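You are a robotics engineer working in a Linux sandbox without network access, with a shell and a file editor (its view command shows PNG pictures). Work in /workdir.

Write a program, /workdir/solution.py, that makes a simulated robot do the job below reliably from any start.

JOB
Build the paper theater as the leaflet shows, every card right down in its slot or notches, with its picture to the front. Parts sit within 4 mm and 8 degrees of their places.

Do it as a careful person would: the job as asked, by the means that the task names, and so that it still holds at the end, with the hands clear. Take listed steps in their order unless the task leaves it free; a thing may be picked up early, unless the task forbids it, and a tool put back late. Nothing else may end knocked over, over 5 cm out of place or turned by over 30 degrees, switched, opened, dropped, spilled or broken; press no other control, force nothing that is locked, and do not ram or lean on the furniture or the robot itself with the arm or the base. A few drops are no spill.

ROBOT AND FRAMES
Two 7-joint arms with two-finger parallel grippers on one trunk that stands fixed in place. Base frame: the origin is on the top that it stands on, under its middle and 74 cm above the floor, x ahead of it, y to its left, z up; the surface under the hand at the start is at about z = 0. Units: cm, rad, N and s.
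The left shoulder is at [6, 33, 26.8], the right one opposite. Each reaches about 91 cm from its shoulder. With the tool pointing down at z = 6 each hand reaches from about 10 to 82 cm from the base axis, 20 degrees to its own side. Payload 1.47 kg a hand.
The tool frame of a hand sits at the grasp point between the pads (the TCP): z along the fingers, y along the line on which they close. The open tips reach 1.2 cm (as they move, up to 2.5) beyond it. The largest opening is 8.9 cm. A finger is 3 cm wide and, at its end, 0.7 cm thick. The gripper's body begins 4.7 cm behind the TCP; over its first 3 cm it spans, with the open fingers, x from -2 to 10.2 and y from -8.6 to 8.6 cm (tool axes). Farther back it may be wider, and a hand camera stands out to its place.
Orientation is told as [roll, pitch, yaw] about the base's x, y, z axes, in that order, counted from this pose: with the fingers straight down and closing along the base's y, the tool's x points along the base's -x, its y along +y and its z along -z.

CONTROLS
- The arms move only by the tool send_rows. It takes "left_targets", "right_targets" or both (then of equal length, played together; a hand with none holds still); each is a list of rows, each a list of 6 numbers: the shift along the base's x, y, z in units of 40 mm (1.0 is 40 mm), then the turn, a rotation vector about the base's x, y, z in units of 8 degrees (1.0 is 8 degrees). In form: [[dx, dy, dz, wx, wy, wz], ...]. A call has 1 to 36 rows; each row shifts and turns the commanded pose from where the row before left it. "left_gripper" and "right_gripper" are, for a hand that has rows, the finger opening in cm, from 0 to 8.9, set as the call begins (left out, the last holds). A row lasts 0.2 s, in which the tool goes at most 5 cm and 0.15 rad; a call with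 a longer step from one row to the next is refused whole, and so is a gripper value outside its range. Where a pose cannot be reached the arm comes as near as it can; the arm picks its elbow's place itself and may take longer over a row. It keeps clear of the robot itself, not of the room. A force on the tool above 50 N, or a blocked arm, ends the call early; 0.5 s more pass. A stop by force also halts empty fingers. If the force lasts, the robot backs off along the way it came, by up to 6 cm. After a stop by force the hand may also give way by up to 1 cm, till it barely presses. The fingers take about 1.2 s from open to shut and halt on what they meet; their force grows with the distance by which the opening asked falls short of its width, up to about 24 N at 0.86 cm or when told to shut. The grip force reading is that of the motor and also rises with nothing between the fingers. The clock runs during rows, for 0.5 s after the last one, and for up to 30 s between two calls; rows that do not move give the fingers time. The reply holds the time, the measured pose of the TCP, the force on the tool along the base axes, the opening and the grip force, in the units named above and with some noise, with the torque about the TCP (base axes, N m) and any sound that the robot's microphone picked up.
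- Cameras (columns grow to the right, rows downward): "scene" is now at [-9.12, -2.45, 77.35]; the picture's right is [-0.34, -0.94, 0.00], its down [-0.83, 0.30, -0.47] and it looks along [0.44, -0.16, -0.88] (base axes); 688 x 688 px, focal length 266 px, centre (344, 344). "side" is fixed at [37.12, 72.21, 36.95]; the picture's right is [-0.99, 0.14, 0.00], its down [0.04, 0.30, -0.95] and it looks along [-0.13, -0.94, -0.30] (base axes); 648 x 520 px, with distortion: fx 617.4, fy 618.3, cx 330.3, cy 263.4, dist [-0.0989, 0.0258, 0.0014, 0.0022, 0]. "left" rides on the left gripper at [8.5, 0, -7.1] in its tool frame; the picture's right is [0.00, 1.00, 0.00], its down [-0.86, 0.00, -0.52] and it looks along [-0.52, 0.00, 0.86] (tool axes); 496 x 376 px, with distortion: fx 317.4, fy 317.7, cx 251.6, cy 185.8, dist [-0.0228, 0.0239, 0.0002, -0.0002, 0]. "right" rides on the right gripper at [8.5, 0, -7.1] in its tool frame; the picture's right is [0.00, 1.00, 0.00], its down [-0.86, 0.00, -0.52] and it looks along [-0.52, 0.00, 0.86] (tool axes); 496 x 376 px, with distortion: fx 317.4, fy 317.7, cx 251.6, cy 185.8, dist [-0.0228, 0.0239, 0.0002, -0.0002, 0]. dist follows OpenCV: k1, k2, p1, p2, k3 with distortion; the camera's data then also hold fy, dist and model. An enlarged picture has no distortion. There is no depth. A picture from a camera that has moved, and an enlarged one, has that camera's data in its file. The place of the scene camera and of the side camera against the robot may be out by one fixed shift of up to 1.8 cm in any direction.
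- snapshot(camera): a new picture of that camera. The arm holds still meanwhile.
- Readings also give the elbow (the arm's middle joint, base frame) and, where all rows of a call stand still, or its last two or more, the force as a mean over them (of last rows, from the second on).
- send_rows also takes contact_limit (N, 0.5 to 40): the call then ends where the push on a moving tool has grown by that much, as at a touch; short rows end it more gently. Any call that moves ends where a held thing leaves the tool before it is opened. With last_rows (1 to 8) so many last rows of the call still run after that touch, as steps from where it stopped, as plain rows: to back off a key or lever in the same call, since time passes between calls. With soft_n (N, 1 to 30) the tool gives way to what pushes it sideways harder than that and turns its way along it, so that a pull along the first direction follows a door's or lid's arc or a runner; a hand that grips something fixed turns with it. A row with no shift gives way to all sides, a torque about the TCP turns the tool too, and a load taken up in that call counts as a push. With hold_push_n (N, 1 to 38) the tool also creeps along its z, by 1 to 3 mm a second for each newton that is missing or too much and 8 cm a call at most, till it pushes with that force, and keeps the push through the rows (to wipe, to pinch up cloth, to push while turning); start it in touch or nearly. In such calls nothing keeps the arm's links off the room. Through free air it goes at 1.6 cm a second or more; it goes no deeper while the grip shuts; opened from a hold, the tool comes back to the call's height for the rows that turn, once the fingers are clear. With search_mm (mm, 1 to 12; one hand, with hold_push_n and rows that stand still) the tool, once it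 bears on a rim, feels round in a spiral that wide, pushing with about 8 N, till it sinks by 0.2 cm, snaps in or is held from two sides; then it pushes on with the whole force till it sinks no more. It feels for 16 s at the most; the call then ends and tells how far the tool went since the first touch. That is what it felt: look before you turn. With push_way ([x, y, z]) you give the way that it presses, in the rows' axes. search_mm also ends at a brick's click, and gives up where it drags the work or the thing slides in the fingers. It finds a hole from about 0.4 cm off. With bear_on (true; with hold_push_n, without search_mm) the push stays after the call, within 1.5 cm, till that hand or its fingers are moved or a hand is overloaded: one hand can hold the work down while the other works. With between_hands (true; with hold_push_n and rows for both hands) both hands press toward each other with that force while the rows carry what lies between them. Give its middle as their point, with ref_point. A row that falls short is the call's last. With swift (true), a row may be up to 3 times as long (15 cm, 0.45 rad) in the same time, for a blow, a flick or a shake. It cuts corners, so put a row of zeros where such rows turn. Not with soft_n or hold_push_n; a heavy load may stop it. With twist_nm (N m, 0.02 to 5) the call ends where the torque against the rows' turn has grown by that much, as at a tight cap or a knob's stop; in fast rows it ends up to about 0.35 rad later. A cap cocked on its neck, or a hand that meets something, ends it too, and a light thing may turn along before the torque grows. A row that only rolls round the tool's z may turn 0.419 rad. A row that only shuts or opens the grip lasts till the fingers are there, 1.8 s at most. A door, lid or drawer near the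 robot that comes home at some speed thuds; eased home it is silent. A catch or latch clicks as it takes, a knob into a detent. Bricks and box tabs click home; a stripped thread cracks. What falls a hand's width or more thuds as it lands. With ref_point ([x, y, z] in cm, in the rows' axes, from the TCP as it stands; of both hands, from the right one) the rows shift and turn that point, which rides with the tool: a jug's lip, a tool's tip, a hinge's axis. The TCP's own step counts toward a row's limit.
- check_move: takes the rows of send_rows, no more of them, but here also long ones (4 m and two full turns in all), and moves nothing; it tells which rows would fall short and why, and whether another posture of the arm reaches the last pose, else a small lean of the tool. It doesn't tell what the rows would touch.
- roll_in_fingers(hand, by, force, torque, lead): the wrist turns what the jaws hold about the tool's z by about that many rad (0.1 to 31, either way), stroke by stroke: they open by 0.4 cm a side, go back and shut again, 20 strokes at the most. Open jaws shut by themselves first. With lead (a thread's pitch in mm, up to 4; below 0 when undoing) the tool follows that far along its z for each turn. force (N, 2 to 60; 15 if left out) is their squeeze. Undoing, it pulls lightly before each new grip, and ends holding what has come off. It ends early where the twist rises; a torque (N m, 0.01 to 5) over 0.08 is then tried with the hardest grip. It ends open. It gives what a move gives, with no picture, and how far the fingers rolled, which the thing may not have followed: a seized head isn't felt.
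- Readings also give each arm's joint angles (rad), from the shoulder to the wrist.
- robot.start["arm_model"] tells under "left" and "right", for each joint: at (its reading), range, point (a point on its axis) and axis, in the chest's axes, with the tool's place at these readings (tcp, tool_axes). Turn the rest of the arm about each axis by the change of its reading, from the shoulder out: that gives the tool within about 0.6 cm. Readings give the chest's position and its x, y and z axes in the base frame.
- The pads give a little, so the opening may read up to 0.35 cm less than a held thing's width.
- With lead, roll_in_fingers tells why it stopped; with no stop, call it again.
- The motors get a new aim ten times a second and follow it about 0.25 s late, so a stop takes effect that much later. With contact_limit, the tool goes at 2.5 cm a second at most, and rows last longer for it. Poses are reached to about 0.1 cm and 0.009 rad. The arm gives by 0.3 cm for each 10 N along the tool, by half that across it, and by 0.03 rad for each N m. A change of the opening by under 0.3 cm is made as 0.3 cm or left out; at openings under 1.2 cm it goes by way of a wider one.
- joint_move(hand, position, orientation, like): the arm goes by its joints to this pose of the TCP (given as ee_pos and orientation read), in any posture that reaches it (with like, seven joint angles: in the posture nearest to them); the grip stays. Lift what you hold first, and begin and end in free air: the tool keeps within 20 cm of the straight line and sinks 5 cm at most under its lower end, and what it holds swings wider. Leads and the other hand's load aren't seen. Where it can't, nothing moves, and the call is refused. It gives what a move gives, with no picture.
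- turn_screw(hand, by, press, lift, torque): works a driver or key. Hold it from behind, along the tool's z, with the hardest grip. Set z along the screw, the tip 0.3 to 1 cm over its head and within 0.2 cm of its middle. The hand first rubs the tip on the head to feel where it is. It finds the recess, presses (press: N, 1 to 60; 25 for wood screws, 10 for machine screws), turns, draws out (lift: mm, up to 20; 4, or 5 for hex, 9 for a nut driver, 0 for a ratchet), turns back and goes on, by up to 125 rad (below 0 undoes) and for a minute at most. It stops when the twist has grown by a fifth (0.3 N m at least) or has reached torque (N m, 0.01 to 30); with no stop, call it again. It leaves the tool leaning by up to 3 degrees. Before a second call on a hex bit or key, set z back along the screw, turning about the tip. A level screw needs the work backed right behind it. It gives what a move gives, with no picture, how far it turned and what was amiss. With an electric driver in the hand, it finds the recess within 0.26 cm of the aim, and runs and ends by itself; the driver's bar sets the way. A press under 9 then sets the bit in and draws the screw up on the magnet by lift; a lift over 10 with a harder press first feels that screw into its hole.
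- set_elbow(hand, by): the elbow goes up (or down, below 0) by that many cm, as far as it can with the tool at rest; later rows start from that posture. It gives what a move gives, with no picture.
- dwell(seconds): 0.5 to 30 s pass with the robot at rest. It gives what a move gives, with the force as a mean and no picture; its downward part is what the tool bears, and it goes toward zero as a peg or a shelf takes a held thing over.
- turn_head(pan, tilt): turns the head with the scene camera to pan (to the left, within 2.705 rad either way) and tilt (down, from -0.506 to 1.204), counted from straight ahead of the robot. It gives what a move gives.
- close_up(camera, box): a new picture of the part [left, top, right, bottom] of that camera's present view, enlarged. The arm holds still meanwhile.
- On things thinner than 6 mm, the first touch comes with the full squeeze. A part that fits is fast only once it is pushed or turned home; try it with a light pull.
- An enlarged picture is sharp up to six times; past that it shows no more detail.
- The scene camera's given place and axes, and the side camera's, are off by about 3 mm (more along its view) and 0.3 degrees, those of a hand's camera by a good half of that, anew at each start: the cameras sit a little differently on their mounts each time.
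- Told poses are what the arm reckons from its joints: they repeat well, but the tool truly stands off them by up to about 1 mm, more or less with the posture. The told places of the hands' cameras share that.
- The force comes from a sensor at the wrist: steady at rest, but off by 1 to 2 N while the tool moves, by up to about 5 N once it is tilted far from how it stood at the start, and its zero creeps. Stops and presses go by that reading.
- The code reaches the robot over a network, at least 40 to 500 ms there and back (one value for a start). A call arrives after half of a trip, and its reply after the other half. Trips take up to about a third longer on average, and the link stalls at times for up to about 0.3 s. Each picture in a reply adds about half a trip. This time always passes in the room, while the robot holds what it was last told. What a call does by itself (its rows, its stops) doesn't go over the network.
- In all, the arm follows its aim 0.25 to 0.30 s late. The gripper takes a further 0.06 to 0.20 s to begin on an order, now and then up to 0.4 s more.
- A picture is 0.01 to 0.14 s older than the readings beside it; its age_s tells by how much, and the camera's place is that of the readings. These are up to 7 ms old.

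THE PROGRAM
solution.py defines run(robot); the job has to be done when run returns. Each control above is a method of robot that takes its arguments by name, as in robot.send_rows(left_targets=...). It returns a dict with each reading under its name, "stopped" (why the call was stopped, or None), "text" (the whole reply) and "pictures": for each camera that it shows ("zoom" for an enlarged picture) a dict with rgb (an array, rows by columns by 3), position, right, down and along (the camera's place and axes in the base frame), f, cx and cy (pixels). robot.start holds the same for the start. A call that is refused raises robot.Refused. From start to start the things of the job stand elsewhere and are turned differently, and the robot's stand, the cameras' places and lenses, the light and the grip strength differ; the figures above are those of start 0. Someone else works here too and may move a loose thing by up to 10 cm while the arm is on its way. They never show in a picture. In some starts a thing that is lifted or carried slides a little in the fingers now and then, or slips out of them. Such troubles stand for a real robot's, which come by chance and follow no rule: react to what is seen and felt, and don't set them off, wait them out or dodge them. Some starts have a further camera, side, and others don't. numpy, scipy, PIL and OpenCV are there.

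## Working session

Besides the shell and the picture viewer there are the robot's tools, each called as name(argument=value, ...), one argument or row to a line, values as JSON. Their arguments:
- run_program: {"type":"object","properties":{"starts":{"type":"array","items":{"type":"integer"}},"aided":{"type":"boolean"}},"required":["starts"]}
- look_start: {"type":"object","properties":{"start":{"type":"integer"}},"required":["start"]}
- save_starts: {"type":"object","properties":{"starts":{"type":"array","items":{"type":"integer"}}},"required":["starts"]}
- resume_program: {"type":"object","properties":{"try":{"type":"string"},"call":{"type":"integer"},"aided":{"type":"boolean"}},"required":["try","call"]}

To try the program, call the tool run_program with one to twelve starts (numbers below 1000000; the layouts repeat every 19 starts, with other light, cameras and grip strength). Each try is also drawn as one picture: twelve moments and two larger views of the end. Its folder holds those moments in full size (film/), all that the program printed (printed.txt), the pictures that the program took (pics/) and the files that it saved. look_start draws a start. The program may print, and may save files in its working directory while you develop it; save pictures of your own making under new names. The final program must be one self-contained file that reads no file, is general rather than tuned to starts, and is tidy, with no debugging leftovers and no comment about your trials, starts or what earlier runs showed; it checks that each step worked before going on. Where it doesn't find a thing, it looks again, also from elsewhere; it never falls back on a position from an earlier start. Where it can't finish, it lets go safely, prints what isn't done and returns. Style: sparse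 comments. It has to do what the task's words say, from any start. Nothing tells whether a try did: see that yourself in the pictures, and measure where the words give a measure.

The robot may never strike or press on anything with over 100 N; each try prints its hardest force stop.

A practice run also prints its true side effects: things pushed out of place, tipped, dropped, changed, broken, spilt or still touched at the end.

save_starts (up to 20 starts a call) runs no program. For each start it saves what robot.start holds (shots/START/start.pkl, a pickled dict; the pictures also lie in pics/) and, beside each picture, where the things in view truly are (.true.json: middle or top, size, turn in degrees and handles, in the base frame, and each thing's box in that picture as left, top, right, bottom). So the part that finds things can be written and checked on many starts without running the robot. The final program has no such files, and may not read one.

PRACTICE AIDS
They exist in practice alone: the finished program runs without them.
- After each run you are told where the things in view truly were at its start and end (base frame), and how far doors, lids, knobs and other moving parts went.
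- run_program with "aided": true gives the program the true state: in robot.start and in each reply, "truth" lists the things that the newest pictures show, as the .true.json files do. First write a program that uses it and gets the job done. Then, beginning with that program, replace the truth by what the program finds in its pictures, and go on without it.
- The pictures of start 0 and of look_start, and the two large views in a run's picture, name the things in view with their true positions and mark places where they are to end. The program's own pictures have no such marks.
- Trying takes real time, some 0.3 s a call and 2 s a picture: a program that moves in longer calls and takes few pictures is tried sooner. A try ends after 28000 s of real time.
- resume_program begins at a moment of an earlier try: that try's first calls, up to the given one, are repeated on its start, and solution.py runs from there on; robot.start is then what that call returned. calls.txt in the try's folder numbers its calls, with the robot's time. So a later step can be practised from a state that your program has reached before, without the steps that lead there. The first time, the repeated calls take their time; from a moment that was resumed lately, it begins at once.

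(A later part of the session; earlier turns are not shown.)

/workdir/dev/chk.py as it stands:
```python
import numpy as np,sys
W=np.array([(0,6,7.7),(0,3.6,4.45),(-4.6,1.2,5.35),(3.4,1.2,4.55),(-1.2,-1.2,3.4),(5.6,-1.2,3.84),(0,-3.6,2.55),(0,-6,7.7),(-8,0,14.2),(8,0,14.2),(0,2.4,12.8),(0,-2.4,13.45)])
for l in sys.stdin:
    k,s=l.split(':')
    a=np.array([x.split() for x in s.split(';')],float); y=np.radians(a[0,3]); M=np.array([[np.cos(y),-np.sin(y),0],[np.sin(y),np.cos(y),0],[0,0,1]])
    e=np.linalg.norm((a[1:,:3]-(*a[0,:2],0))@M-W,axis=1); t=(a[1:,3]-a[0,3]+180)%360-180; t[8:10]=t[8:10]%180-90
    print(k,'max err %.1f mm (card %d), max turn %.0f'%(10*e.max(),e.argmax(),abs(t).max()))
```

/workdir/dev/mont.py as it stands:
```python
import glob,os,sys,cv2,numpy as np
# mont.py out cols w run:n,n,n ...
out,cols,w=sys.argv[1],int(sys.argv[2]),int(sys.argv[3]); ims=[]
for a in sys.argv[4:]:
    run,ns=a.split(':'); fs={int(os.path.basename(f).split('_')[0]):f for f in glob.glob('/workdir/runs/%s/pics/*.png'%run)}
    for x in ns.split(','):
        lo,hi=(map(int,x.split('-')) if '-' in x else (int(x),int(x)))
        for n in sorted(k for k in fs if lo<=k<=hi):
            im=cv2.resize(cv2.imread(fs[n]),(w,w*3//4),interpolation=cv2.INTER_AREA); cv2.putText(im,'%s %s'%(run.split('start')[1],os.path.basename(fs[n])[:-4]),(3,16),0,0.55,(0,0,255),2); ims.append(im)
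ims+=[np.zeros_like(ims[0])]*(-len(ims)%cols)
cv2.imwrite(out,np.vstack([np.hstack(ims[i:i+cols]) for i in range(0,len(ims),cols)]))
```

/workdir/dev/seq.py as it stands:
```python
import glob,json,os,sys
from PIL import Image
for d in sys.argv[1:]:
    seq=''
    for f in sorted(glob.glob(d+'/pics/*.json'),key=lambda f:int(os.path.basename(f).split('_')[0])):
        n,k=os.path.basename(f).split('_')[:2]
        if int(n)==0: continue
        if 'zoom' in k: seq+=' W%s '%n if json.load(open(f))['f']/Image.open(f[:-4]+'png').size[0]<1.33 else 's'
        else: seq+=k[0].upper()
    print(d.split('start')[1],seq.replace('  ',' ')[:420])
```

run_program(
  starts=[166,169,170,186],
)

```text
start 166: the program ran to its end; ended at 932 s after 424 calls; force stops 0; side effects: none; picture: runs/080_start166/film.png
truly, at the start (base frame, cm): theater base middle [32.3, 0.4, 1.1], turned 166.0 degrees; night sky card middle [40.5, -28.2, 7.5], turned -104.0 degrees; hill card middle [38.0, 28.2, 4.3], turned -85.0 degrees; pine tree card middle [32.1, -31.5, 5.2], turned -104.0 degrees; cottage card middle [31.2, 23.5, 4.4], turned -85.0 degrees; hedgehog card middle [34.3, -22.2, 3.2], turned -104.0 degrees; toadstool card middle [30.3, 32.5, 3.6], turned -85.0 degrees; fence card middle [26.3, -24.7, 2.4], turned -104.0 degrees; stage arch middle [41.8, 28.5, 7.5], turned -85.0 degrees; notched rail middle [27.2, 27.1, 2.2], turned -85.0 degrees; notched rail middle [29.8, -25.6, 2.2], turned -104.0 degrees; moon hanger middle [36.8, -27.3, 4.0], turned -104.0 degrees; cloud hanger middle [34.4, 27.8, 3.3], turned -85.0 degrees; card holder middle [34.4, 27.8, 0.9], turned -85.0 degrees; mini mister middle [38.3, 48.5, 4.1], turned -90.0 degrees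; black dauber middle [45.3, 48.5, 3.9], turned -105.0 degrees
truly, at the end (base frame, cm): theater base middle [32.4, 0.6, 1.1], turned 165.0 degrees; night sky card middle [30.8, -5.2, 7.7], turned 165.0 degrees; hill card middle [31.5, -2.9, 4.5], turned 165.0 degrees; pine tree card middle [36.5, -1.7, 5.3], turned 165.0 degrees; cottage card middle [28.8, 0.3, 4.6], turned 165.0 degrees; hedgehog card middle [33.9, 1.4, 3.4], turned 165.0 degrees; toadstool card middle [27.2, 3.2, 3.8], turned 165.0 degrees; fence card middle [33.3, 4.1, 2.6], turned 165.0 degrees; stage arch middle [34.0, 6.4, 7.7], turned 165.0 degrees; notched rail middle [40.1, -1.5, 14.2], turned -105.0 degrees; notched rail middle [24.7, 2.7, 14.2], turned -105.0 degrees; moon hanger middle [31.8, -1.7, 12.8], turned 165.0 degrees; cloud hanger middle [33.1, 2.9, 13.5], turned 165.0 degrees; heart page middle [13.8, -70.3, 1.5], turned -88.0 degrees; dauber cap middle [24.3, 62.5, 1.0], turned 90.0 degrees; dauber cap middle [24.3, 55.5, 1.0], turned 90.0 degrees

start 169: the program ran to its end; ended at 881 s after 428 calls; force stops 0; side effects: none; picture: runs/080_start169/film.png
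truly, at the start (base frame, cm): theater base middle [28.9, 1.9, 1.1], turned -82.0 degrees; night sky card middle [44.7, -24.8, 7.5], turned -94.0 degrees; hill card middle [36.6, 29.6, 4.3], turned -117.0 degrees; pine tree card middle [36.9, -29.5, 5.2], turned -94.0 degrees; cottage card middle [28.3, 29.3, 4.4], turned -117.0 degrees; hedgehog card middle [37.6, -20.0, 3.2], turned -94.0 degrees; toadstool card middle [32.4, 37.4, 3.6], turned -117.0 degrees; fence card middle [30.1, -23.9, 2.4], turned -94.0 degrees; stage arch middle [40.0, 27.9, 7.5], turned -117.0 degrees; notched rail middle [27.0, 34.5, 2.2], turned -117.0 degrees; notched rail middle [33.7, -24.1, 2.2], turned -94.0 degrees; moon hanger middle [40.9, -24.6, 4.0], turned -94.0 degrees; cloud hanger middle [33.4, 31.3, 3.3], turned -117.0 degrees; black dauber middle [45.3, 48.5, 3.9], turned -105.0 degrees; mini mister middle [38.3, 48.5, 4.1], turned -90.0 degrees; pink dauber middle [45.3, 55.5, 3.9], turned -65.0 degrees
truly, at the end (base frame, cm): theater base middle [28.9, 1.8, 1.1], turned -83.0 degrees; night sky card middle [34.8, 2.6, 7.7], turned -83.0 degrees; hill card middle [32.5, 2.3, 4.5], turned -83.0 degrees; pine tree card middle [29.5, 6.5, 5.3], turned -83.0 degrees; cottage card middle [30.5, -1.4, 4.6], turned -83.0 degrees; hedgehog card middle [27.5, 3.0, 3.4], turned -83.0 degrees; toadstool card middle [28.4, -3.9, 3.8], turned -83.0 degrees; fence card middle [25.3, 1.4, 2.6], turned -83.0 degrees; stage arch middle [22.9, 1.1, 7.7], turned -83.0 degrees; notched rail middle [27.9, 9.8, 14.2], turned -173.0 degrees; notched rail middle [29.8, -6.1, 14.2], turned 7.0 degrees; moon hanger middle [31.3, 2.2, 12.8], turned -83.0 degrees; cloud hanger middle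 [26.5, 1.5, 13.5], turned -83.0 degrees; heart page middle [13.8, -70.3, 1.5], turned -88.0 degrees; dauber cap middle [24.3, 62.5, 1.0], turned 90.0 degrees; dauber cap middle [24.3, 55.5, 1.0], turned 90.0 degrees

start 170: the program ran to its end; ended at 846 s after 408 calls; force stops 0; side effects: none; picture: runs/080_start170/film.png
truly, at the start (base frame, cm): theater base middle [34.9, -7.3, 1.1], turned -4.0 degrees; night sky card middle [35.5, -33.4, 7.5], turned -81.0 degrees; hill card middle [30.3, 19.3, 4.3], turned -62.0 degrees; pine tree card middle [29.0, -39.8, 5.2], turned -81.0 degrees; cottage card middle [25.9, 12.4, 4.4], turned -62.0 degrees; hedgehog card middle [27.5, -30.4, 3.2], turned -81.0 degrees; toadstool card middle [21.6, 20.3, 3.6], turned -62.0 degrees; fence card middle [21.1, -35.8, 2.4], turned -81.0 degrees; stage arch middle [33.7, 21.2, 7.5], turned -62.0 degrees; notched rail middle [20.9, 14.2, 2.2], turned -62.0 degrees; notched rail middle [24.6, -35.2, 2.2], turned -81.0 degrees; moon hanger middle [31.7, -34.1, 4.0], turned -81.0 degrees; cloud hanger middle [27.2, 17.6, 3.3], turned -62.0 degrees; leaflet middle [63.4, 2.8, 13.3], turned -95.0 degrees; card holder middle [27.2, 17.6, 0.9], turned -62.0 degrees; mini mister middle [38.3, 38.5, 4.1], turned -90.0 degrees
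truly, at the end (base frame, cm): theater base middle [34.9, -7.4, 1.1], turned -4.0 degrees; night sky card middle [35.3, -1.4, 7.7], turned -4.0 degrees; hill card middle [35.1, -3.8, 4.5], turned -4.0 degrees; pine tree card middle [30.4, -6.0, 5.3], turned -4.0 degrees; cottage card middle [38.4, -6.4, 4.6], turned -4.0 degrees; hedgehog card middle [33.4, -8.5, 3.4], turned -4.0 degrees; toadstool card middle [40.4, -8.9, 3.8], turned -4.0 degrees; fence card middle [34.7, -11.0, 2.6], turned -4.0 degrees; stage arch middle [34.4, -13.4, 7.7], turned -4.0 degrees; notched rail middle [26.9, -6.8, 14.2], turned 86.0 degrees; notched rail middle [42.8, -7.9, 14.2], turned 86.0 degrees; moon hanger middle [35.1, -5.0, 12.8], turned -4.0 degrees; cloud hanger middle [34.7, -9.8, 13.5], turned -4.0 degrees; dauber cap middle [24.3, 52.5, 1.0], turned 90.0 degrees

start 186: the program ran to its end; ended at 980 s after 450 calls; force stops 0; side effects: none; picture: runs/080_start186/film.png
truly, at the start (base frame, cm): theater base middle [37.0, -25.2, 1.1], turned 172.0 degrees; night sky card middle [29.0, -52.4, 7.5], turned -97.0 degrees; hill card middle [28.9, 1.0, 4.3], turned -100.0 degrees; pine tree card middle [21.0, -56.6, 5.2], turned -97.0 degrees; cottage card middle [21.1, -1.6, 4.4], turned -100.0 degrees; hedgehog card middle [22.2, -47.2, 3.2], turned -97.0 degrees; toadstool card middle [22.6, 7.2, 3.6], turned -100.0 degrees; fence card middle [14.5, -50.6, 2.4], turned -97.0 degrees; stage arch middle [32.7, 0.4, 7.5], turned -100.0 degrees; notched rail middle [18.2, 2.9, 2.2], turned -100.0 degrees; notched rail middle [18.1, -51.0, 2.2], turned -97.0 degrees; moon hanger middle [25.2, -51.9, 4.0], turned -97.0 degrees; cloud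 hanger middle [25.3, 1.7, 3.3], turned -100.0 degrees; black dauber middle [45.3, 18.5, 3.9], turned -105.0 degrees; mini mister middle [38.3, 18.5, 4.1], turned -90.0 degrees; card holder middle [25.3, 1.7, 0.9], turned -100.0 degrees
truly, at the end (base frame, cm): theater base middle [37.1, -25.2, 1.1], turned 172.0 degrees; night sky card middle [36.4, -31.2, 7.7], turned 172.0 degrees; hill card middle [36.7, -28.8, 4.5], turned 172.0 degrees; pine tree card middle [41.5, -27.0, 5.3], turned 172.0 degrees; cottage card middle [33.6, -26.0, 4.6], turned 172.0 degrees; hedgehog card middle [38.6, -24.2, 3.4], turned 173.0 degrees; toadstool card middle [31.7, -23.3, 3.8], turned 173.0 degrees; fence card middle [37.6, -21.7, 2.6], turned 172.0 degrees; stage arch middle [37.9, -19.3, 7.7], turned 172.0 degrees; notched rail middle [45.1, -26.3, 14.2], turned -97.0 degrees; notched rail middle [29.3, -24.2, 14.2], turned 83.0 degrees; moon hanger middle [36.9, -27.6, 12.8], turned 172.0 degrees; cloud hanger middle [37.5, -22.9, 13.5], turned 172.0 degrees; card holder middle [21.7, -51.5, 0.9], turned -97.0 degrees
```

run_program(
  starts=[171,172,173,174,183,179],
)

```text
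start 171: the program ran to its end; ended at 1097 s after 437 calls; force stops 0; side effects: none; picture: runs/081_start171/film.png
truly, at the start (base frame, cm): theater base middle [36.8, -12.0, 1.1], turned -136.0 degrees; night sky card middle [31.7, -38.8, 7.5], turned -77.0 degrees; hill card middle [42.5, 14.6, 4.3], turned -110.0 degrees; pine tree card middle [25.6, -45.6, 5.2], turned -77.0 degrees; cottage card middle [34.4, 13.4, 4.4], turned -110.0 degrees; hedgehog card middle [23.5, -36.3, 3.2], turned -77.0 degrees; toadstool card middle [37.5, 21.8, 3.6], turned -110.0 degrees; fence card middle [17.4, -42.1, 2.4], turned -77.0 degrees; stage arch middle [46.2, 13.3, 7.5], turned -110.0 degrees; notched rail middle [32.4, 18.4, 2.2], turned -110.0 degrees; notched rail middle [20.9, -41.3, 2.2], turned -77.0 degrees; moon hanger middle [28.0, -39.7, 4.0], turned -77.0 degrees; cloud hanger middle [39.2, 15.9, 3.3], turned -110.0 degrees; card holder middle [39.2, 15.9, 0.9], turned -110.0 degrees; mini mister middle [38.3, 33.5, 4.1], turned -90.0 degrees; black dauber middle [45.3, 33.5, 3.9], turned -105.0 degrees
truly, at the end (base frame, cm): theater base middle [37.0, -11.9, 1.1], turned -135.0 degrees; night sky card middle [41.3, -16.1, 7.7], turned -135.0 degrees; hill card middle [39.6, -14.4, 4.5], turned -135.0 degrees; pine tree card middle [41.1, -9.4, 5.3], turned -135.0 degrees; cottage card middle [35.5, -15.1, 4.6], turned -135.0 degrees; hedgehog card middle [37.1, -10.1, 3.4], turned -135.0 degrees; toadstool card middle [32.2, -15.0, 3.8], turned -134.0 degrees; fence card middle [34.5, -9.3, 2.6], turned -135.0 degrees; stage arch middle [32.8, -7.6, 7.7], turned -135.0 degrees; notched rail middle [42.7, -6.1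, 14.2], turned 135.0 degrees; notched rail middle [31.5, -17.5, 14.2], turned -45.0 degrees; moon hanger middle [38.8, -13.5, 12.8], turned -135.0 degrees; cloud hanger middle [35.4, -10.2, 13.5], turned -134.0 degrees

start 172: the program ran to its end; ended at 1114 s after 557 calls; force stops 0; side effects: none; picture: runs/081_start172/film.png
truly, at the start (base frame, cm): theater base middle [29.4, 1.8, 1.1], turned -14.0 degrees; night sky card middle [35.3, -22.2, 7.5], turned -91.0 degrees; hill card middle [30.9, 27.5, 4.3], turned -77.0 degrees; pine tree card middle [27.8, -27.3, 5.2], turned -91.0 degrees; cottage card middle [24.8, 21.9, 4.4], turned -77.0 degrees; hedgehog card middle [27.9, -17.8, 3.2], turned -91.0 degrees; toadstool card middle [22.8, 30.7, 3.6], turned -77.0 degrees; fence card middle [20.6, -22.0, 2.4], turned -91.0 degrees; stage arch middle [34.7, 28.3, 7.5], turned -77.0 degrees; notched rail middle [20.4, 25.0, 2.2], turned -77.0 degrees; notched rail middle [24.2, -22.0, 2.2], turned -91.0 degrees; moon hanger middle [31.4, -22.2, 4.0], turned -91.0 degrees; cloud hanger middle [27.4, 26.6, 3.3], turned -77.0 degrees; leaflet middle [59.7, 0.5, 13.3], turned -100.0 degrees; mini mister middle [38.3, 48.5, 4.1], turned -90.0 degrees; black dauber middle [45.3, 48.5, 3.9], turned -105.0 degrees
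truly, at the end (base frame, cm): theater base middle [29.4, 1.6, 1.1], turned -13.0 degrees; night sky card middle [30.8, 7.4, 7.7], turned -13.0 degrees; hill card middle [30.2, 5.1, 4.5], turned -13.0 degrees; pine tree card middle [25.2, 3.8, 5.3], turned -13.0 degrees; cottage card middle [33.0, 1.9, 4.6], turned -13.0 degrees; hedgehog card middle [27.8, 0.7, 3.4], turned -13.0 degrees; toadstool card middle [34.6, -0.9, 3.8], turned -14.0 degrees; fence card middle [28.6, -1.9, 2.6], turned -13.0 degrees; stage arch middle [28.1, -4.3, 7.7], turned -13.0 degrees; notched rail middle [21.7, 3.4, 14.2], turned -103.0 degrees; notched rail middle [37.3, -0.3, 14.2], turned -103.0 degrees; moon hanger middle [30.0, 3.9, 12.8], turned -13.0 degrees; cloud hanger middle [28.9, -0.7, 13.5], turned -13.0 degrees; dauber cap middle [24.3, 62.5, 1.0], turned 90.0 degrees; heart page middle [13.8, -70.3, 1.5], turned -88.0 degrees; dauber cap middle [24.3, 55.5, 1.0], turned 90.0 degrees

start 173: the program ran to its end; ended at 1058 s after 445 calls; force stops 0; side effects: none; picture: runs/081_start173/film.png
truly, at the start (base frame, cm): theater base middle [26.0, -2.0, 1.1], turned -4.0 degrees; night sky card middle [43.3, -31.2, 7.5], turned -102.0 degrees; hill card middle [38.7, 25.5, 4.3], turned -91.0 degrees; pine tree card middle [35.0, -34.8, 5.2], turned -102.0 degrees; cottage card middle [31.4, 21.7, 4.4], turned -91.0 degrees; hedgehog card middle [36.9, -25.5, 3.2], turned -102.0 degrees; toadstool card middle [31.6, 30.7, 3.6], turned -91.0 degrees; fence card middle [29.0, -28.3, 2.4], turned -102.0 degrees; stage arch middle [42.5, 25.5, 7.5], turned -91.0 degrees; notched rail middle [27.9, 25.7, 2.2], turned -91.0 degrees; notched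 rail middle [32.5, -29.0, 2.2], turned -102.0 degrees; moon hanger middle [39.6, -30.5, 4.0], turned -102.0 degrees; cloud hanger middle [35.1, 25.6, 3.3], turned -91.0 degrees; leaflet middle [62.0, -8.5, 13.3], turned -92.0 degrees; card holder middle [35.1, 25.6, 0.9], turned -91.0 degrees; mini mister middle [38.3, 43.5, 4.1], turned -90.0 degrees
truly, at the end (base frame, cm): theater base middle [26.1, -2.2, 1.1], turned -5.0 degrees; night sky card middle [26.6, 3.8, 7.7], turned -5.0 degrees; hill card middle [26.4, 1.4, 4.5], turned -5.0 degrees; pine tree card middle [21.6, -0.6, 5.3], turned -5.0 degrees; cottage card middle [29.6, -1.2, 4.6], turned -5.0 degrees; hedgehog card middle [24.7, -3.3, 3.4], turned -4.0 degrees; toadstool card middle [31.6, -3.8, 3.8], turned -5.0 degrees; fence card middle [25.8, -5.8, 2.6], turned -5.0 degrees; stage arch middle [25.6, -8.1, 7.7], turned -5.0 degrees; notched rail middle [18.2, -1.5, 14.2], turned -95.0 degrees; notched rail middle [34.1, -2.8, 14.2], turned -95.0 degrees; moon hanger middle [26.4, 0.2, 12.8], turned -5.0 degrees; cloud hanger middle [26.0, -4.6, 13.5], turned -5.0 degrees; heart page middle [13.8, -75.3, 1.5], turned -88.0 degrees

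start 174: the program ran to its end; ended at 1051 s after 515 calls; force stops 0; side effects: none; picture: runs/081_start174/film.png
truly, at the start (base frame, cm): theater base middle [30.8, 5.9, 1.1], turned 95.0 degrees; night sky card middle [40.0, -25.0, 7.5], turned -96.0 degrees; hill card middle [29.3, 30.1, 4.3], turned -108.0 degrees; pine tree card middle [32.0, -29.3, 5.2], turned -96.0 degrees; cottage card middle [21.2, 28.5, 4.4], turned -108.0 degrees; hedgehog card middle [33.1, -19.9, 3.2], turned -96.0 degrees; toadstool card middle [23.9, 37.1, 3.6], turned -108.0 degrees; fence card middle [25.4, -23.3, 2.4], turned -96.0 degrees; stage arch middle [32.9, 29.0, 7.5], turned -108.0 degrees; notched rail middle [19.0, 33.4, 2.2], turned -108.0 degrees; notched rail middle [29.0, -23.7, 2.2], turned -96.0 degrees; moon hanger middle [36.2, -24.6, 4.0], turned -96.0 degrees; cloud hanger middle [25.8, 31.2, 3.3], turned -108.0 degrees; leaflet middle [53.7, 12.1, 13.3], turned -93.0 degrees; mini mister middle [38.3, 48.5, 4.1], turned -90.0 degrees; black dauber middle [45.3, 48.5, 3.9], turned -105.0 degrees
truly, at the end (base frame, cm): theater base middle [30.7, 5.7, 1.1], turned 96.0 degrees; night sky card middle [24.7, 5.1, 7.7], turned 96.0 degrees; hill card middle [27.1, 5.4, 4.5], turned 96.0 degrees; pine tree card middle [30.0, 1.0, 5.3], turned 96.0 degrees; cottage card middle [29.1, 8.9, 4.6], turned 96.0 degrees; hedgehog card middle [32.0, 4.6, 3.4], turned 96.0 degrees; toadstool card middle [31.3, 11.4, 3.8], turned 96.0 degrees; fence card middle [34.3, 6.1, 2.6], turned 96.0 degrees; stage arch middle [36.6, 6.4, 7.7], turned 96.0 degrees; notched rail middle [31.5, -2.2, 14.2], turned -174.0 degrees; notched rail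 middle [29.8, 13.7, 14.2], turned 6.0 degrees; moon hanger middle [28.3, 5.5, 12.8], turned 96.0 degrees; cloud hanger middle [33.1, 6.0, 13.5], turned 96.0 degrees; heart page middle [13.8, -70.3, 1.5], turned -88.0 degrees; flower page middle [22.8, -70.3, 1.5], turned -92.0 degrees; page rest middle [13.8, -70.3, 0.6], turned -90.0 degrees

start 183: the program ran to its end; ended at 965 s after 443 calls; force stops 0; side effects: none; picture: runs/081_start183/film.png
truly, at the start (base frame, cm): theater base middle [30.8, 1.1, 1.1], turned -162.0 degrees; night sky card middle [39.0, -31.3, 7.5], turned -91.0 degrees; hill card middle [33.2, 26.2, 4.3], turned -93.0 degrees; pine tree card middle [31.4, -36.3, 5.2], turned -91.0 degrees; cottage card middle [25.8, 22.6, 4.4], turned -93.0 degrees; hedgehog card middle [31.6, -26.8, 3.2], turned -91.0 degrees; toadstool card middle [26.3, 31.6, 3.6], turned -93.0 degrees; fence card middle [24.3, -31.0, 2.4], turned -91.0 degrees; stage arch middle [37.1, 26.0, 7.5], turned -93.0 degrees; notched rail middle [22.4, 26.8, 2.2], turned -93.0 degrees; notched rail middle [27.9, -31.1, 2.2], turned -91.0 degrees; moon hanger middle [35.1, -31.2, 4.0], turned -91.0 degrees; cloud hanger middle [29.6, 26.4, 3.3], turned -93.0 degrees; leaflet middle [57.7, -0.4, 13.3], turned -83.0 degrees; caddy divider middle [40.8, 71.0, 4.4], turned -90.0 degrees; dome brush middle [33.3, 57.5, 2.8], turned -90.0 degrees
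truly, at the end (base frame, cm): theater base middle [30.9, 1.1, 1.1], turned -162.0 degrees; night sky card middle [32.8, -4.6, 7.7], turned -162.0 degrees; hill card middle [32.0, -2.4, 4.5], turned -162.0 degrees; pine tree card middle [35.7, 1.3, 5.3], turned -162.0 degrees; cottage card middle [28.0, -1.1, 4.6], turned -162.0 degrees; hedgehog card middle [31.8, 2.6, 3.4], turned -162.0 degrees; toadstool card middle [25.2, 0.5, 3.8], turned -162.0 degrees; fence card middle [29.9, 4.5, 2.6], turned -162.0 degrees; stage arch middle [29.1, 6.8, 7.7], turned -162.0 degrees; notched rail middle [38.6, 3.5, 14.2], turned -72.0 degrees; notched rail middle [23.3, -1.3, 14.2], turned -72.0 degrees; moon hanger middle [31.7, -1.2, 12.8], turned -163.0 degrees; cloud hanger middle [30.3, 3.4, 13.5], turned -162.0 degrees; dauber cap middle [19.3, 57.5, 1.0], turned 90.0 degrees; spray top middle [26.3, 57.5, 1.7], turned 90.0 degrees; dauber cap middle [19.3, 50.5, 1.0], turned 90.0 degrees

start 179: the program ran to its end; ended at 1208 s after 577 calls; force stops 0; side effects: none; picture: runs/081_start179/film.png
truly, at the start (base frame, cm): theater base middle [23.9, -5.4, 1.1], turned 24.0 degrees; night sky card middle [45.3, -32.2, 7.5], turned -66.0 degrees; hill card middle [26.8, 20.4, 4.3], turned -106.0 degrees; pine tree card middle [40.5, -40.0, 5.2], turned -66.0 degrees; cottage card middle [18.8, 18.5, 4.4], turned -106.0 degrees; hedgehog card middle [36.7, -31.3, 3.2], turned -66.0 degrees; toadstool card middle [21.3, 27.2, 3.6], turned -106.0 degrees; fence card middle [31.9, -38.2, 2.4], turned -66.0 degrees; stage arch middle [30.5, 19.3, 7.5], turned -106.0 degrees; notched rail middle [16.4, 23.3, 2.2], turned -106.0 degrees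; notched rail middle [35.2, -36.7, 2.2], turned -66.0 degrees; moon hanger middle [41.7, -33.8, 4.0], turned -66.0 degrees; cloud hanger middle [23.4, 21.4, 3.3], turned -106.0 degrees; mini mister middle [38.3, 38.5, 4.1], turned -90.0 degrees; black dauber middle [45.3, 38.5, 3.9], turned -105.0 degrees; stamp scrubber middle [31.3, 38.5, 3.1], turned -60.0 degrees
truly, at the end (base frame, cm): theater base middle [23.8, -5.5, 1.1], turned 25.0 degrees; night sky card middle [21.3, 0.0, 7.7], turned 25.0 degrees; hill card middle [22.3, -2.2, 4.5], turned 25.0 degrees; pine tree card middle [19.1, -6.3, 5.4], turned 25.0 degrees; cottage card middle [26.3, -3.0, 4.6], turned 25.0 degrees; hedgehog card middle [23.1, -7.1, 3.4], turned 25.0 degrees; toadstool card middle [29.4, -4.2, 3.8], turned 25.0 degrees; fence card middle [25.3, -8.8, 2.6], turned 25.0 degrees; stage arch middle [26.4, -10.9, 7.7], turned 25.0 degrees; notched rail middle [16.6, -8.8, 14.2], turned 115.0 degrees; notched rail middle [31.1, -2.1, 14.2], turned 115.0 degrees; moon hanger middle [22.9, -3.3, 12.8], turned 25.0 degrees; cloud hanger middle [24.8, -7.6, 13.5], turned 25.0 degrees
```

```bash
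cd /workdir; python3 dev/chk.py <<'E'
166:32.4 0.6 1.1 165;30.8 -5.2 7.7 165;31.5 -2.9 4.5 165;36.5 -1.7 5.3 165;28.8 0.3 4.6 165;33.9 1.4 3.4 165;27.2 3.2 3.8 165;33.3 4.1 2.6 165;34.0 6.4 7.7 165;40.1 -1.5 14.2 -105;24.7 2.7 14.2 -105;31.8 -1.7 12.8 165;33.1 2.9 13.5 165
169:28.9 1.8 1.1 -83;34.8 2.6 7.7 -83;32.5 2.3 4.5 -83;29.5 6.5 5.3 -83;30.5 -1.4 4.6 -83;27.5 3.0 3.4 -83;28.4 -3.9 3.8 -83;25.3 1.4 2.6 -83;22.9 1.1 7.7 -83;27.9 9.8 14.2 -173;29.8 -6.1 14.2 7;31.3 2.2 12.8 -83;26.5 1.5 13.5 -83
170:34.9 -7.4 1.1 -4;35.3 -1.4 7.7 -4;35.1 -3.8 4.5 -4;30.4 -6.0 5.3 -4;38.4 -6.4 4.6 -4;33.4 -8.5 3.4 -4;40.4 -8.9 3.8 -4;34.7 -11.0 2.6 -4;34.4 -13.4 7.7 -4;26.9 -6.8 14.2 86;42.8 -7.9 14.2 86;35.1 -5.0 12.8 -4;34.7 -9.8 13.5 -4
186:37.1 -25.2 1.1 172;36.4 -31.2 7.7 172;36.7 -28.8 4.5 172;41.5 -27.0 5.3 172;33.6 -26.0 4.6 172;38.6 -24.2 3.4 173;31.7 -23.3 3.8 173;37.6 -21.7 2.6 172;37.9 -19.3 7.7 172;45.1 -26.3 14.2 -97;29.3 -24.2 14.2 83;36.9 -27.6 12.8 172;37.5 -22.9 13.5 172
171:37.0 -11.9 1.1 -135;41.3 -16.1 7.7 -135;39.6 -14.4 4.5 -135;41.1 -9.4 5.3 -135;35.5 -15.1 4.6 -135;37.1 -10.1 3.4 -135;32.2 -15.0 3.8 -134;34.5 -9.3 2.6 -135;32.8 -7.6 7.7 -135;42.7 -6.1 14.2 135;31.5 -17.5 14.2 -45;38.8 -13.5 12.8 -135;35.4 -10.2 13.5 -134
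172:29.4 1.6 1.1 -13;30.8 7.4 7.7 -13;30.2 5.1 4.5 -13;25.2 3.8 5.3 -13;33.0 1.9 4.6 -13;27.8 0.7 3.4 -13;34.6 -0.9 3.8 -14;28.6 -1.9 2.6 -13;28.1 -4.3 7.7 -13;21.7 3.4 14.2 -103;37.3 -0.3 14.2 -103;30.0 3.9 12.8 -13;28.9 -0.7 13.5 -13
173:26.1 -2.2 1.1 -5;26.6 3.8 7.7 -5;26.4 1.4 4.5 -5;21.6 -0.6 5.3 -5;29.6 -1.2 4.6 -5;24.7 -3.3 3.4 -4;31.6 -3.8 3.8 -5;25.8 -5.8 2.6 -5;25.6 -8.1 7.7 -5;18.2 -1.5 14.2 -95;34.1 -2.8 14.2 -95;26.4 0.2 12.8 -5;26.0 -4.6 13.5 -5
174:30.7 5.7 1.1 96;24.7 5.1 7.7 96;27.1 5.4 4.5 96;30.0 1.0 5.3 96;29.1 8.9 4.6 96;32.0 4.6 3.4 96;31.3 11.4 3.8 96;34.3 6.1 2.6 96;36.6 6.4 7.7 96;31.5 -2.2 14.2 -174;29.8 13.7 14.2 6;28.3 5.5 12.8 96;33.1 6.0 13.5 96
183:30.9 1.1 1.1 -162;32.8 -4.6 7.7 -162;32.0 -2.4 4.5 -162;35.7 1.3 5.3 -162;28.0 -1.1 4.6 -162;31.8 2.6 3.4 -162;25.2 0.5 3.8 -162;29.9 4.5 2.6 -162;29.1 6.8 7.7 -162;38.6 3.5 14.2 -72;23.3 -1.3 14.2 -72;31.7 -1.2 12.8 -163;30.3 3.4 13.5 -162
179:23.8 -5.5 1.1 25;21.3 0.0 7.7 25;22.3 -2.2 4.5 25;19.1 -6.3 5.4 25;26.3 -3.0 4.6 25;23.1 -7.1 3.4 25;29.4 -4.2 3.8 25;25.3 -8.8 2.6 25;26.4 -10.9 7.7 25;16.6 -8.8 14.2 115;31.1 -2.1 14.2 115;22.9 -3.3 12.8 25;24.8 -7.6 13.5 25
E
cat runs/08[01]*/printed.txt; python3 dev/seq.py runs/08[01]* | cut -c1-400; cmp solution.py runs/081_start179/solution.py && echo final-is-tested
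```

```text
166 max err 1.1 mm (card 5), max turn 0
169 max err 1.7 mm (card 4), max turn 0
170 max err 2.2 mm (card 4), max turn 0
186 max err 1.7 mm (card 9), max turn 1
171 max err 1.7 mm (card 9), max turn 1
172 max err 1.6 mm (card 4), max turn 1
173 max err 1.2 mm (card 11), max turn 1
174 max err 1.0 mm (card 7), max turn 0
183 max err 1.5 mm (card 11), max turn 1
179 max err 1.2 mm (card 4), max turn 0
166 S W007 W008 sLLLLssRRRRs W055 W056 W058 RRsRRLLsLLRRRsRRRLLsLLLRRsRRLLsLLLLsLL W278 LLLLLLLsLLLLsLLRRsRR W384 LLLLLRRsRRLLsLL W454 LLLLL
169 S W007 W008 sLLLLssRRRRs W054 W055 W057 RRsRRLLsLLLRRsRRRLLsLLLRRsRRLLsLLRRsRR W283 LLLLLLLsLLLLsLLRRsRR W386 LLLLLRRsRRLLsLL W456 LLLLL
170 S W006 sLLLLssRRRRs W052 W053 W054 RRsRRRRsRRRRRsRRRRRsRRRRRsRRLLsLLRRsRR W270 RRRRRLLsLLLLsLLRRsRR W371 RRRRRRRsRRLLsLL W438 RRRRR
186 S W007 W008 W010 W012 W014 W016 W018 RLLRRsLLLLssRRRRs W094 W095 R W100 RRsRRRRsRRRRsRRRRRsRRRRRsRRRRRsRRRRsRRRRsRR W319 RRRRRRRsRRRRsRRRRsRR W411 RRRRRRRsRRRRRsRR W481 RRRRR
171 S W006 W007 W009 W011 W013 W015 W017 RLLRRsLLLLssRRRRs W095 W096 W097 RRsRRLLsLLLRRsRRRLLsLLLRRsRRLLsLLRRsRR W310 RRRRRLLsLLLLsLLRRsRR W403 RRRRRRRsRRLLsLL W470 RRRRR
172 S W007 W008 sLLLLssRRRRs W054 W055 W056 RRsRRLLsLLLRRsRRRLLsLLLRRsRRLLsLLRRsRR W280 LLLLLLLsLLLLsLLRRsRR W374 LLLLLRRsRRRRsRR W442 LLLLLRRsRRLLsLLL W524 LLLLLRRsRRRRsRR W591 LLLLL
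173 S W007 W008 W010 W012 W014 W016 W018 RLLRRsLLLLssRRRRs W094 W095 W097 RRsRRLLsLLLRRsRRRLLsLLLRRsRRLLsLLLLsLL W306 RRRRRLLsLLRRsRRRRsRR W407 RRRRRRRsRRLLsLL W475 RRRRR
174 S W008 W009 sLLLLssRRRRs W055 W056 W058 RRsRRRLLsLLLRRsRRRLLsLLLRRsRRLLsLLLLsLL W327 LLLLLLLsLLLLLsLLRRsRR W428 LLLLLRR W462 sRRRRsRR W495 LLLLLLLsLLL W548 LLLLL
179 S W006 sLLLLssRRRRs W051 W052 W053 RRsRRRLLsLLLLsLLRRsRRRRsRRRRRsRRRLLsLLLRRsRRLLsLLRRsRR W361 RRRRRLL W393 sLLLL W414 sLLRRsRRsRR W473 RRRRRLLsLLRRsRR W546 RRRRRRRsRRLLsLL W612 RRRRR
183 S W007 W008 W010 W012 W014 W016 sLLLLssRRRRs W062 W063 RLL W078 RRsRRLLsLLRRRsRRRLLsLLLRRsRRLLsLLRRsRR W309 LLLLLLLsLLLLsLLRRsRR W405 LLLLLRRsRRLLsLL W474 LLLLL
final-is-tested
```

View /workdir/runs/081_start179/film.png

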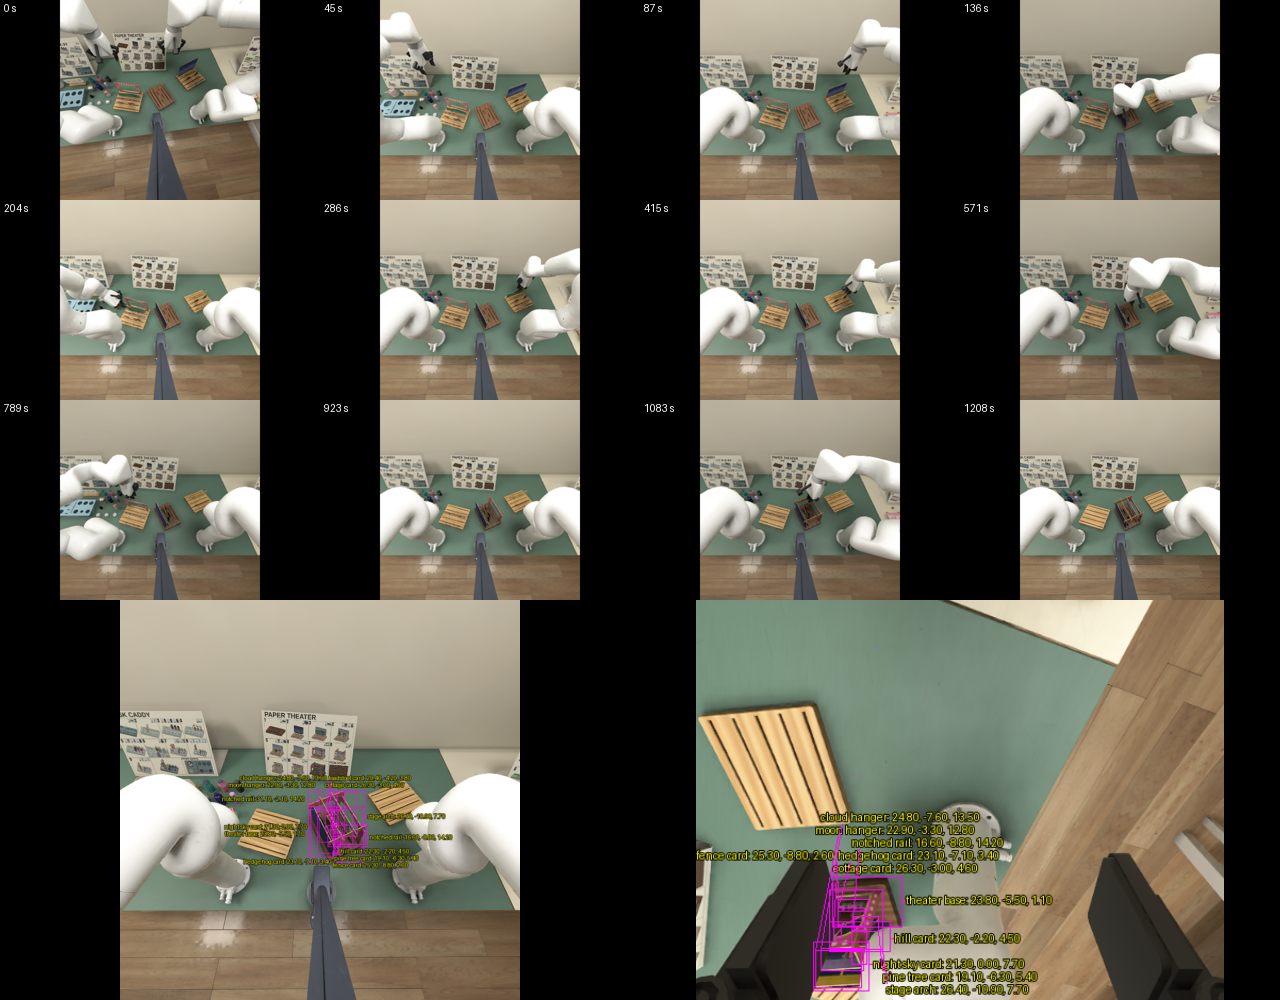

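```bash
cd /workdir; python3 dev/mont.py /tmp/m5.png 6 320 081_start172:418-452 081_start174:452-503 081_start179:384-418,448-480 2>&1 | tail -2; grep -n "#" solution.py | cut -c1-150
```

```text
50:# ---------------------------------------------------------------- geometry
122:# ---------------------------------------------------------------- the kit
336:# ---------------------------------------------------------------- the arms
342:# Spheres (link, x, y, z, radius) round the right arm stretched upward, from its shoulder.
696:# ---------------------------------------------------------------- pictures
923:        # With both rails on, the frame hides the base and is fitted in its stead.
935:    # The hands' cameras are calibrated only after the boards have first been found.
1074:# ---------------------------------------------------------------- finding a fallen card
1365:# ---------------------------------------------------------------- getting hold of a fallen card
1373:# Angles of the fingers to a lying card, how far behind their tips they cross it, their opening, and the cost.
1652:                # Dragged along the line on which they close, the fingers chatter.
1747:# ---------------------------------------------------------------- the robot's controls
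1875:# ---------------------------------------------------------------- getting about
1951:# ---------------------------------------------------------------- looking
1958:# Bearings from which to look for a fallen card, and how sure of its pose one must be to stop after them.
2198:# ---------------------------------------------------------------- the job
2204:# A try is (shift along the card, shift across it, yaw).
2364:            # Friction would lock a cocked card, unless the fingertips go along with its top.
```

View /tmp/m5.png

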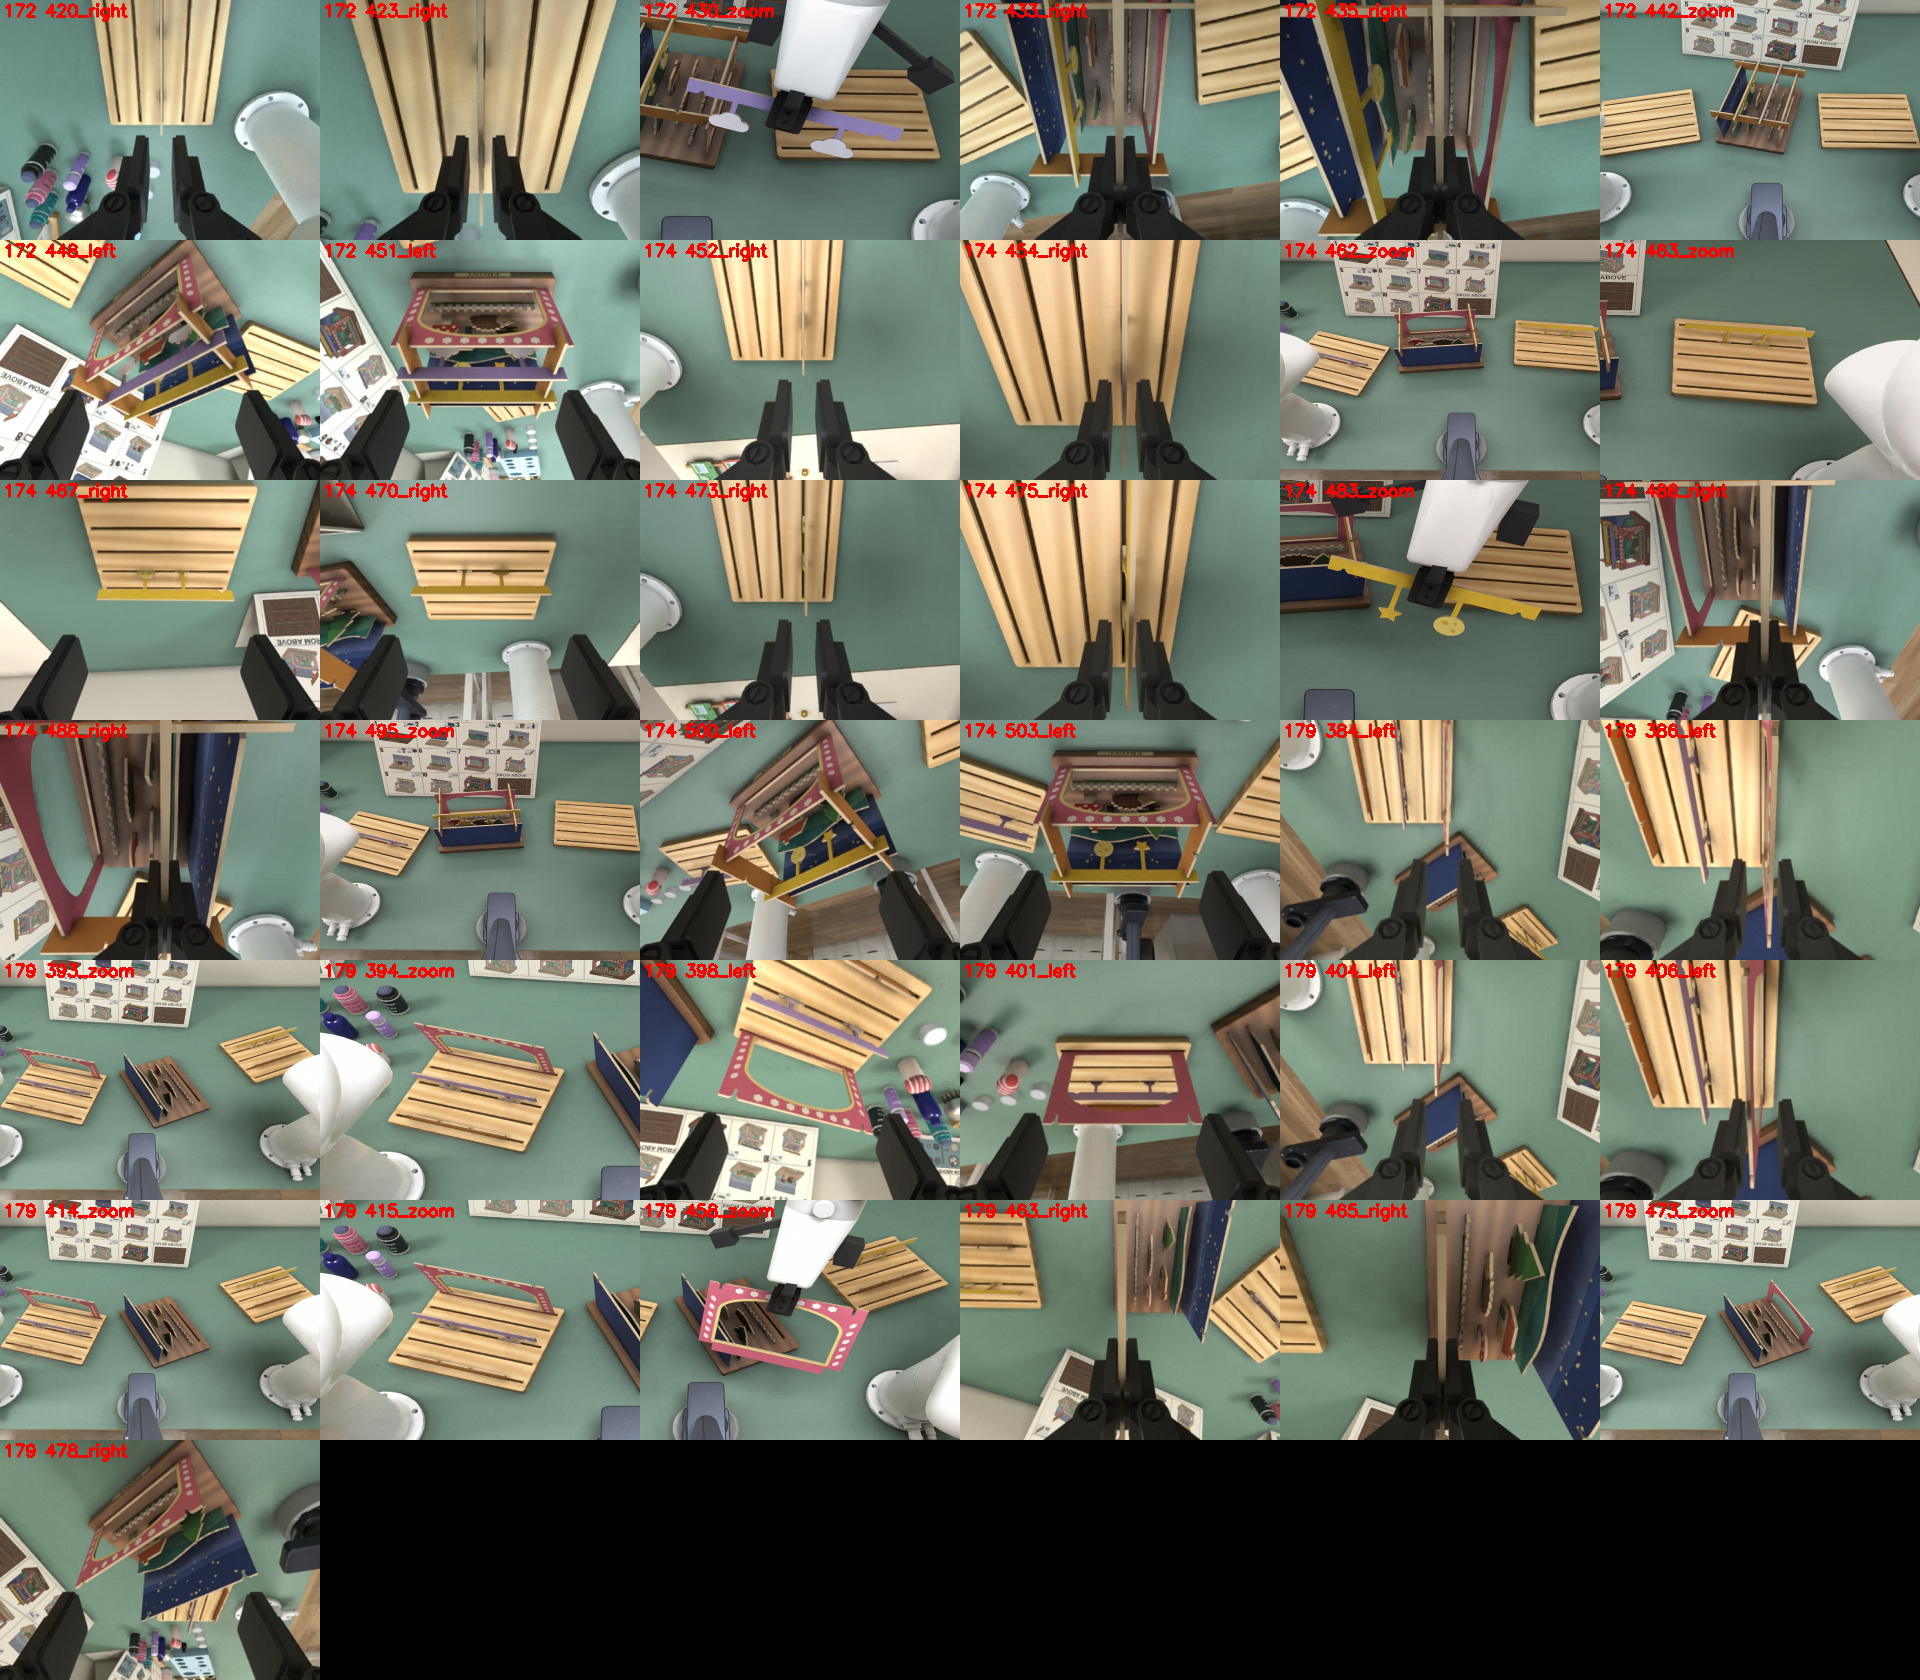

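```bash
cd /workdir; python3 dev/mont.py /tmp/m6.png 5 380 081_start172:470-535,560-591 2>&1 | tail -2; cmp solution.py runs/081_start172/solution.py && echo same
```

```text
same
```

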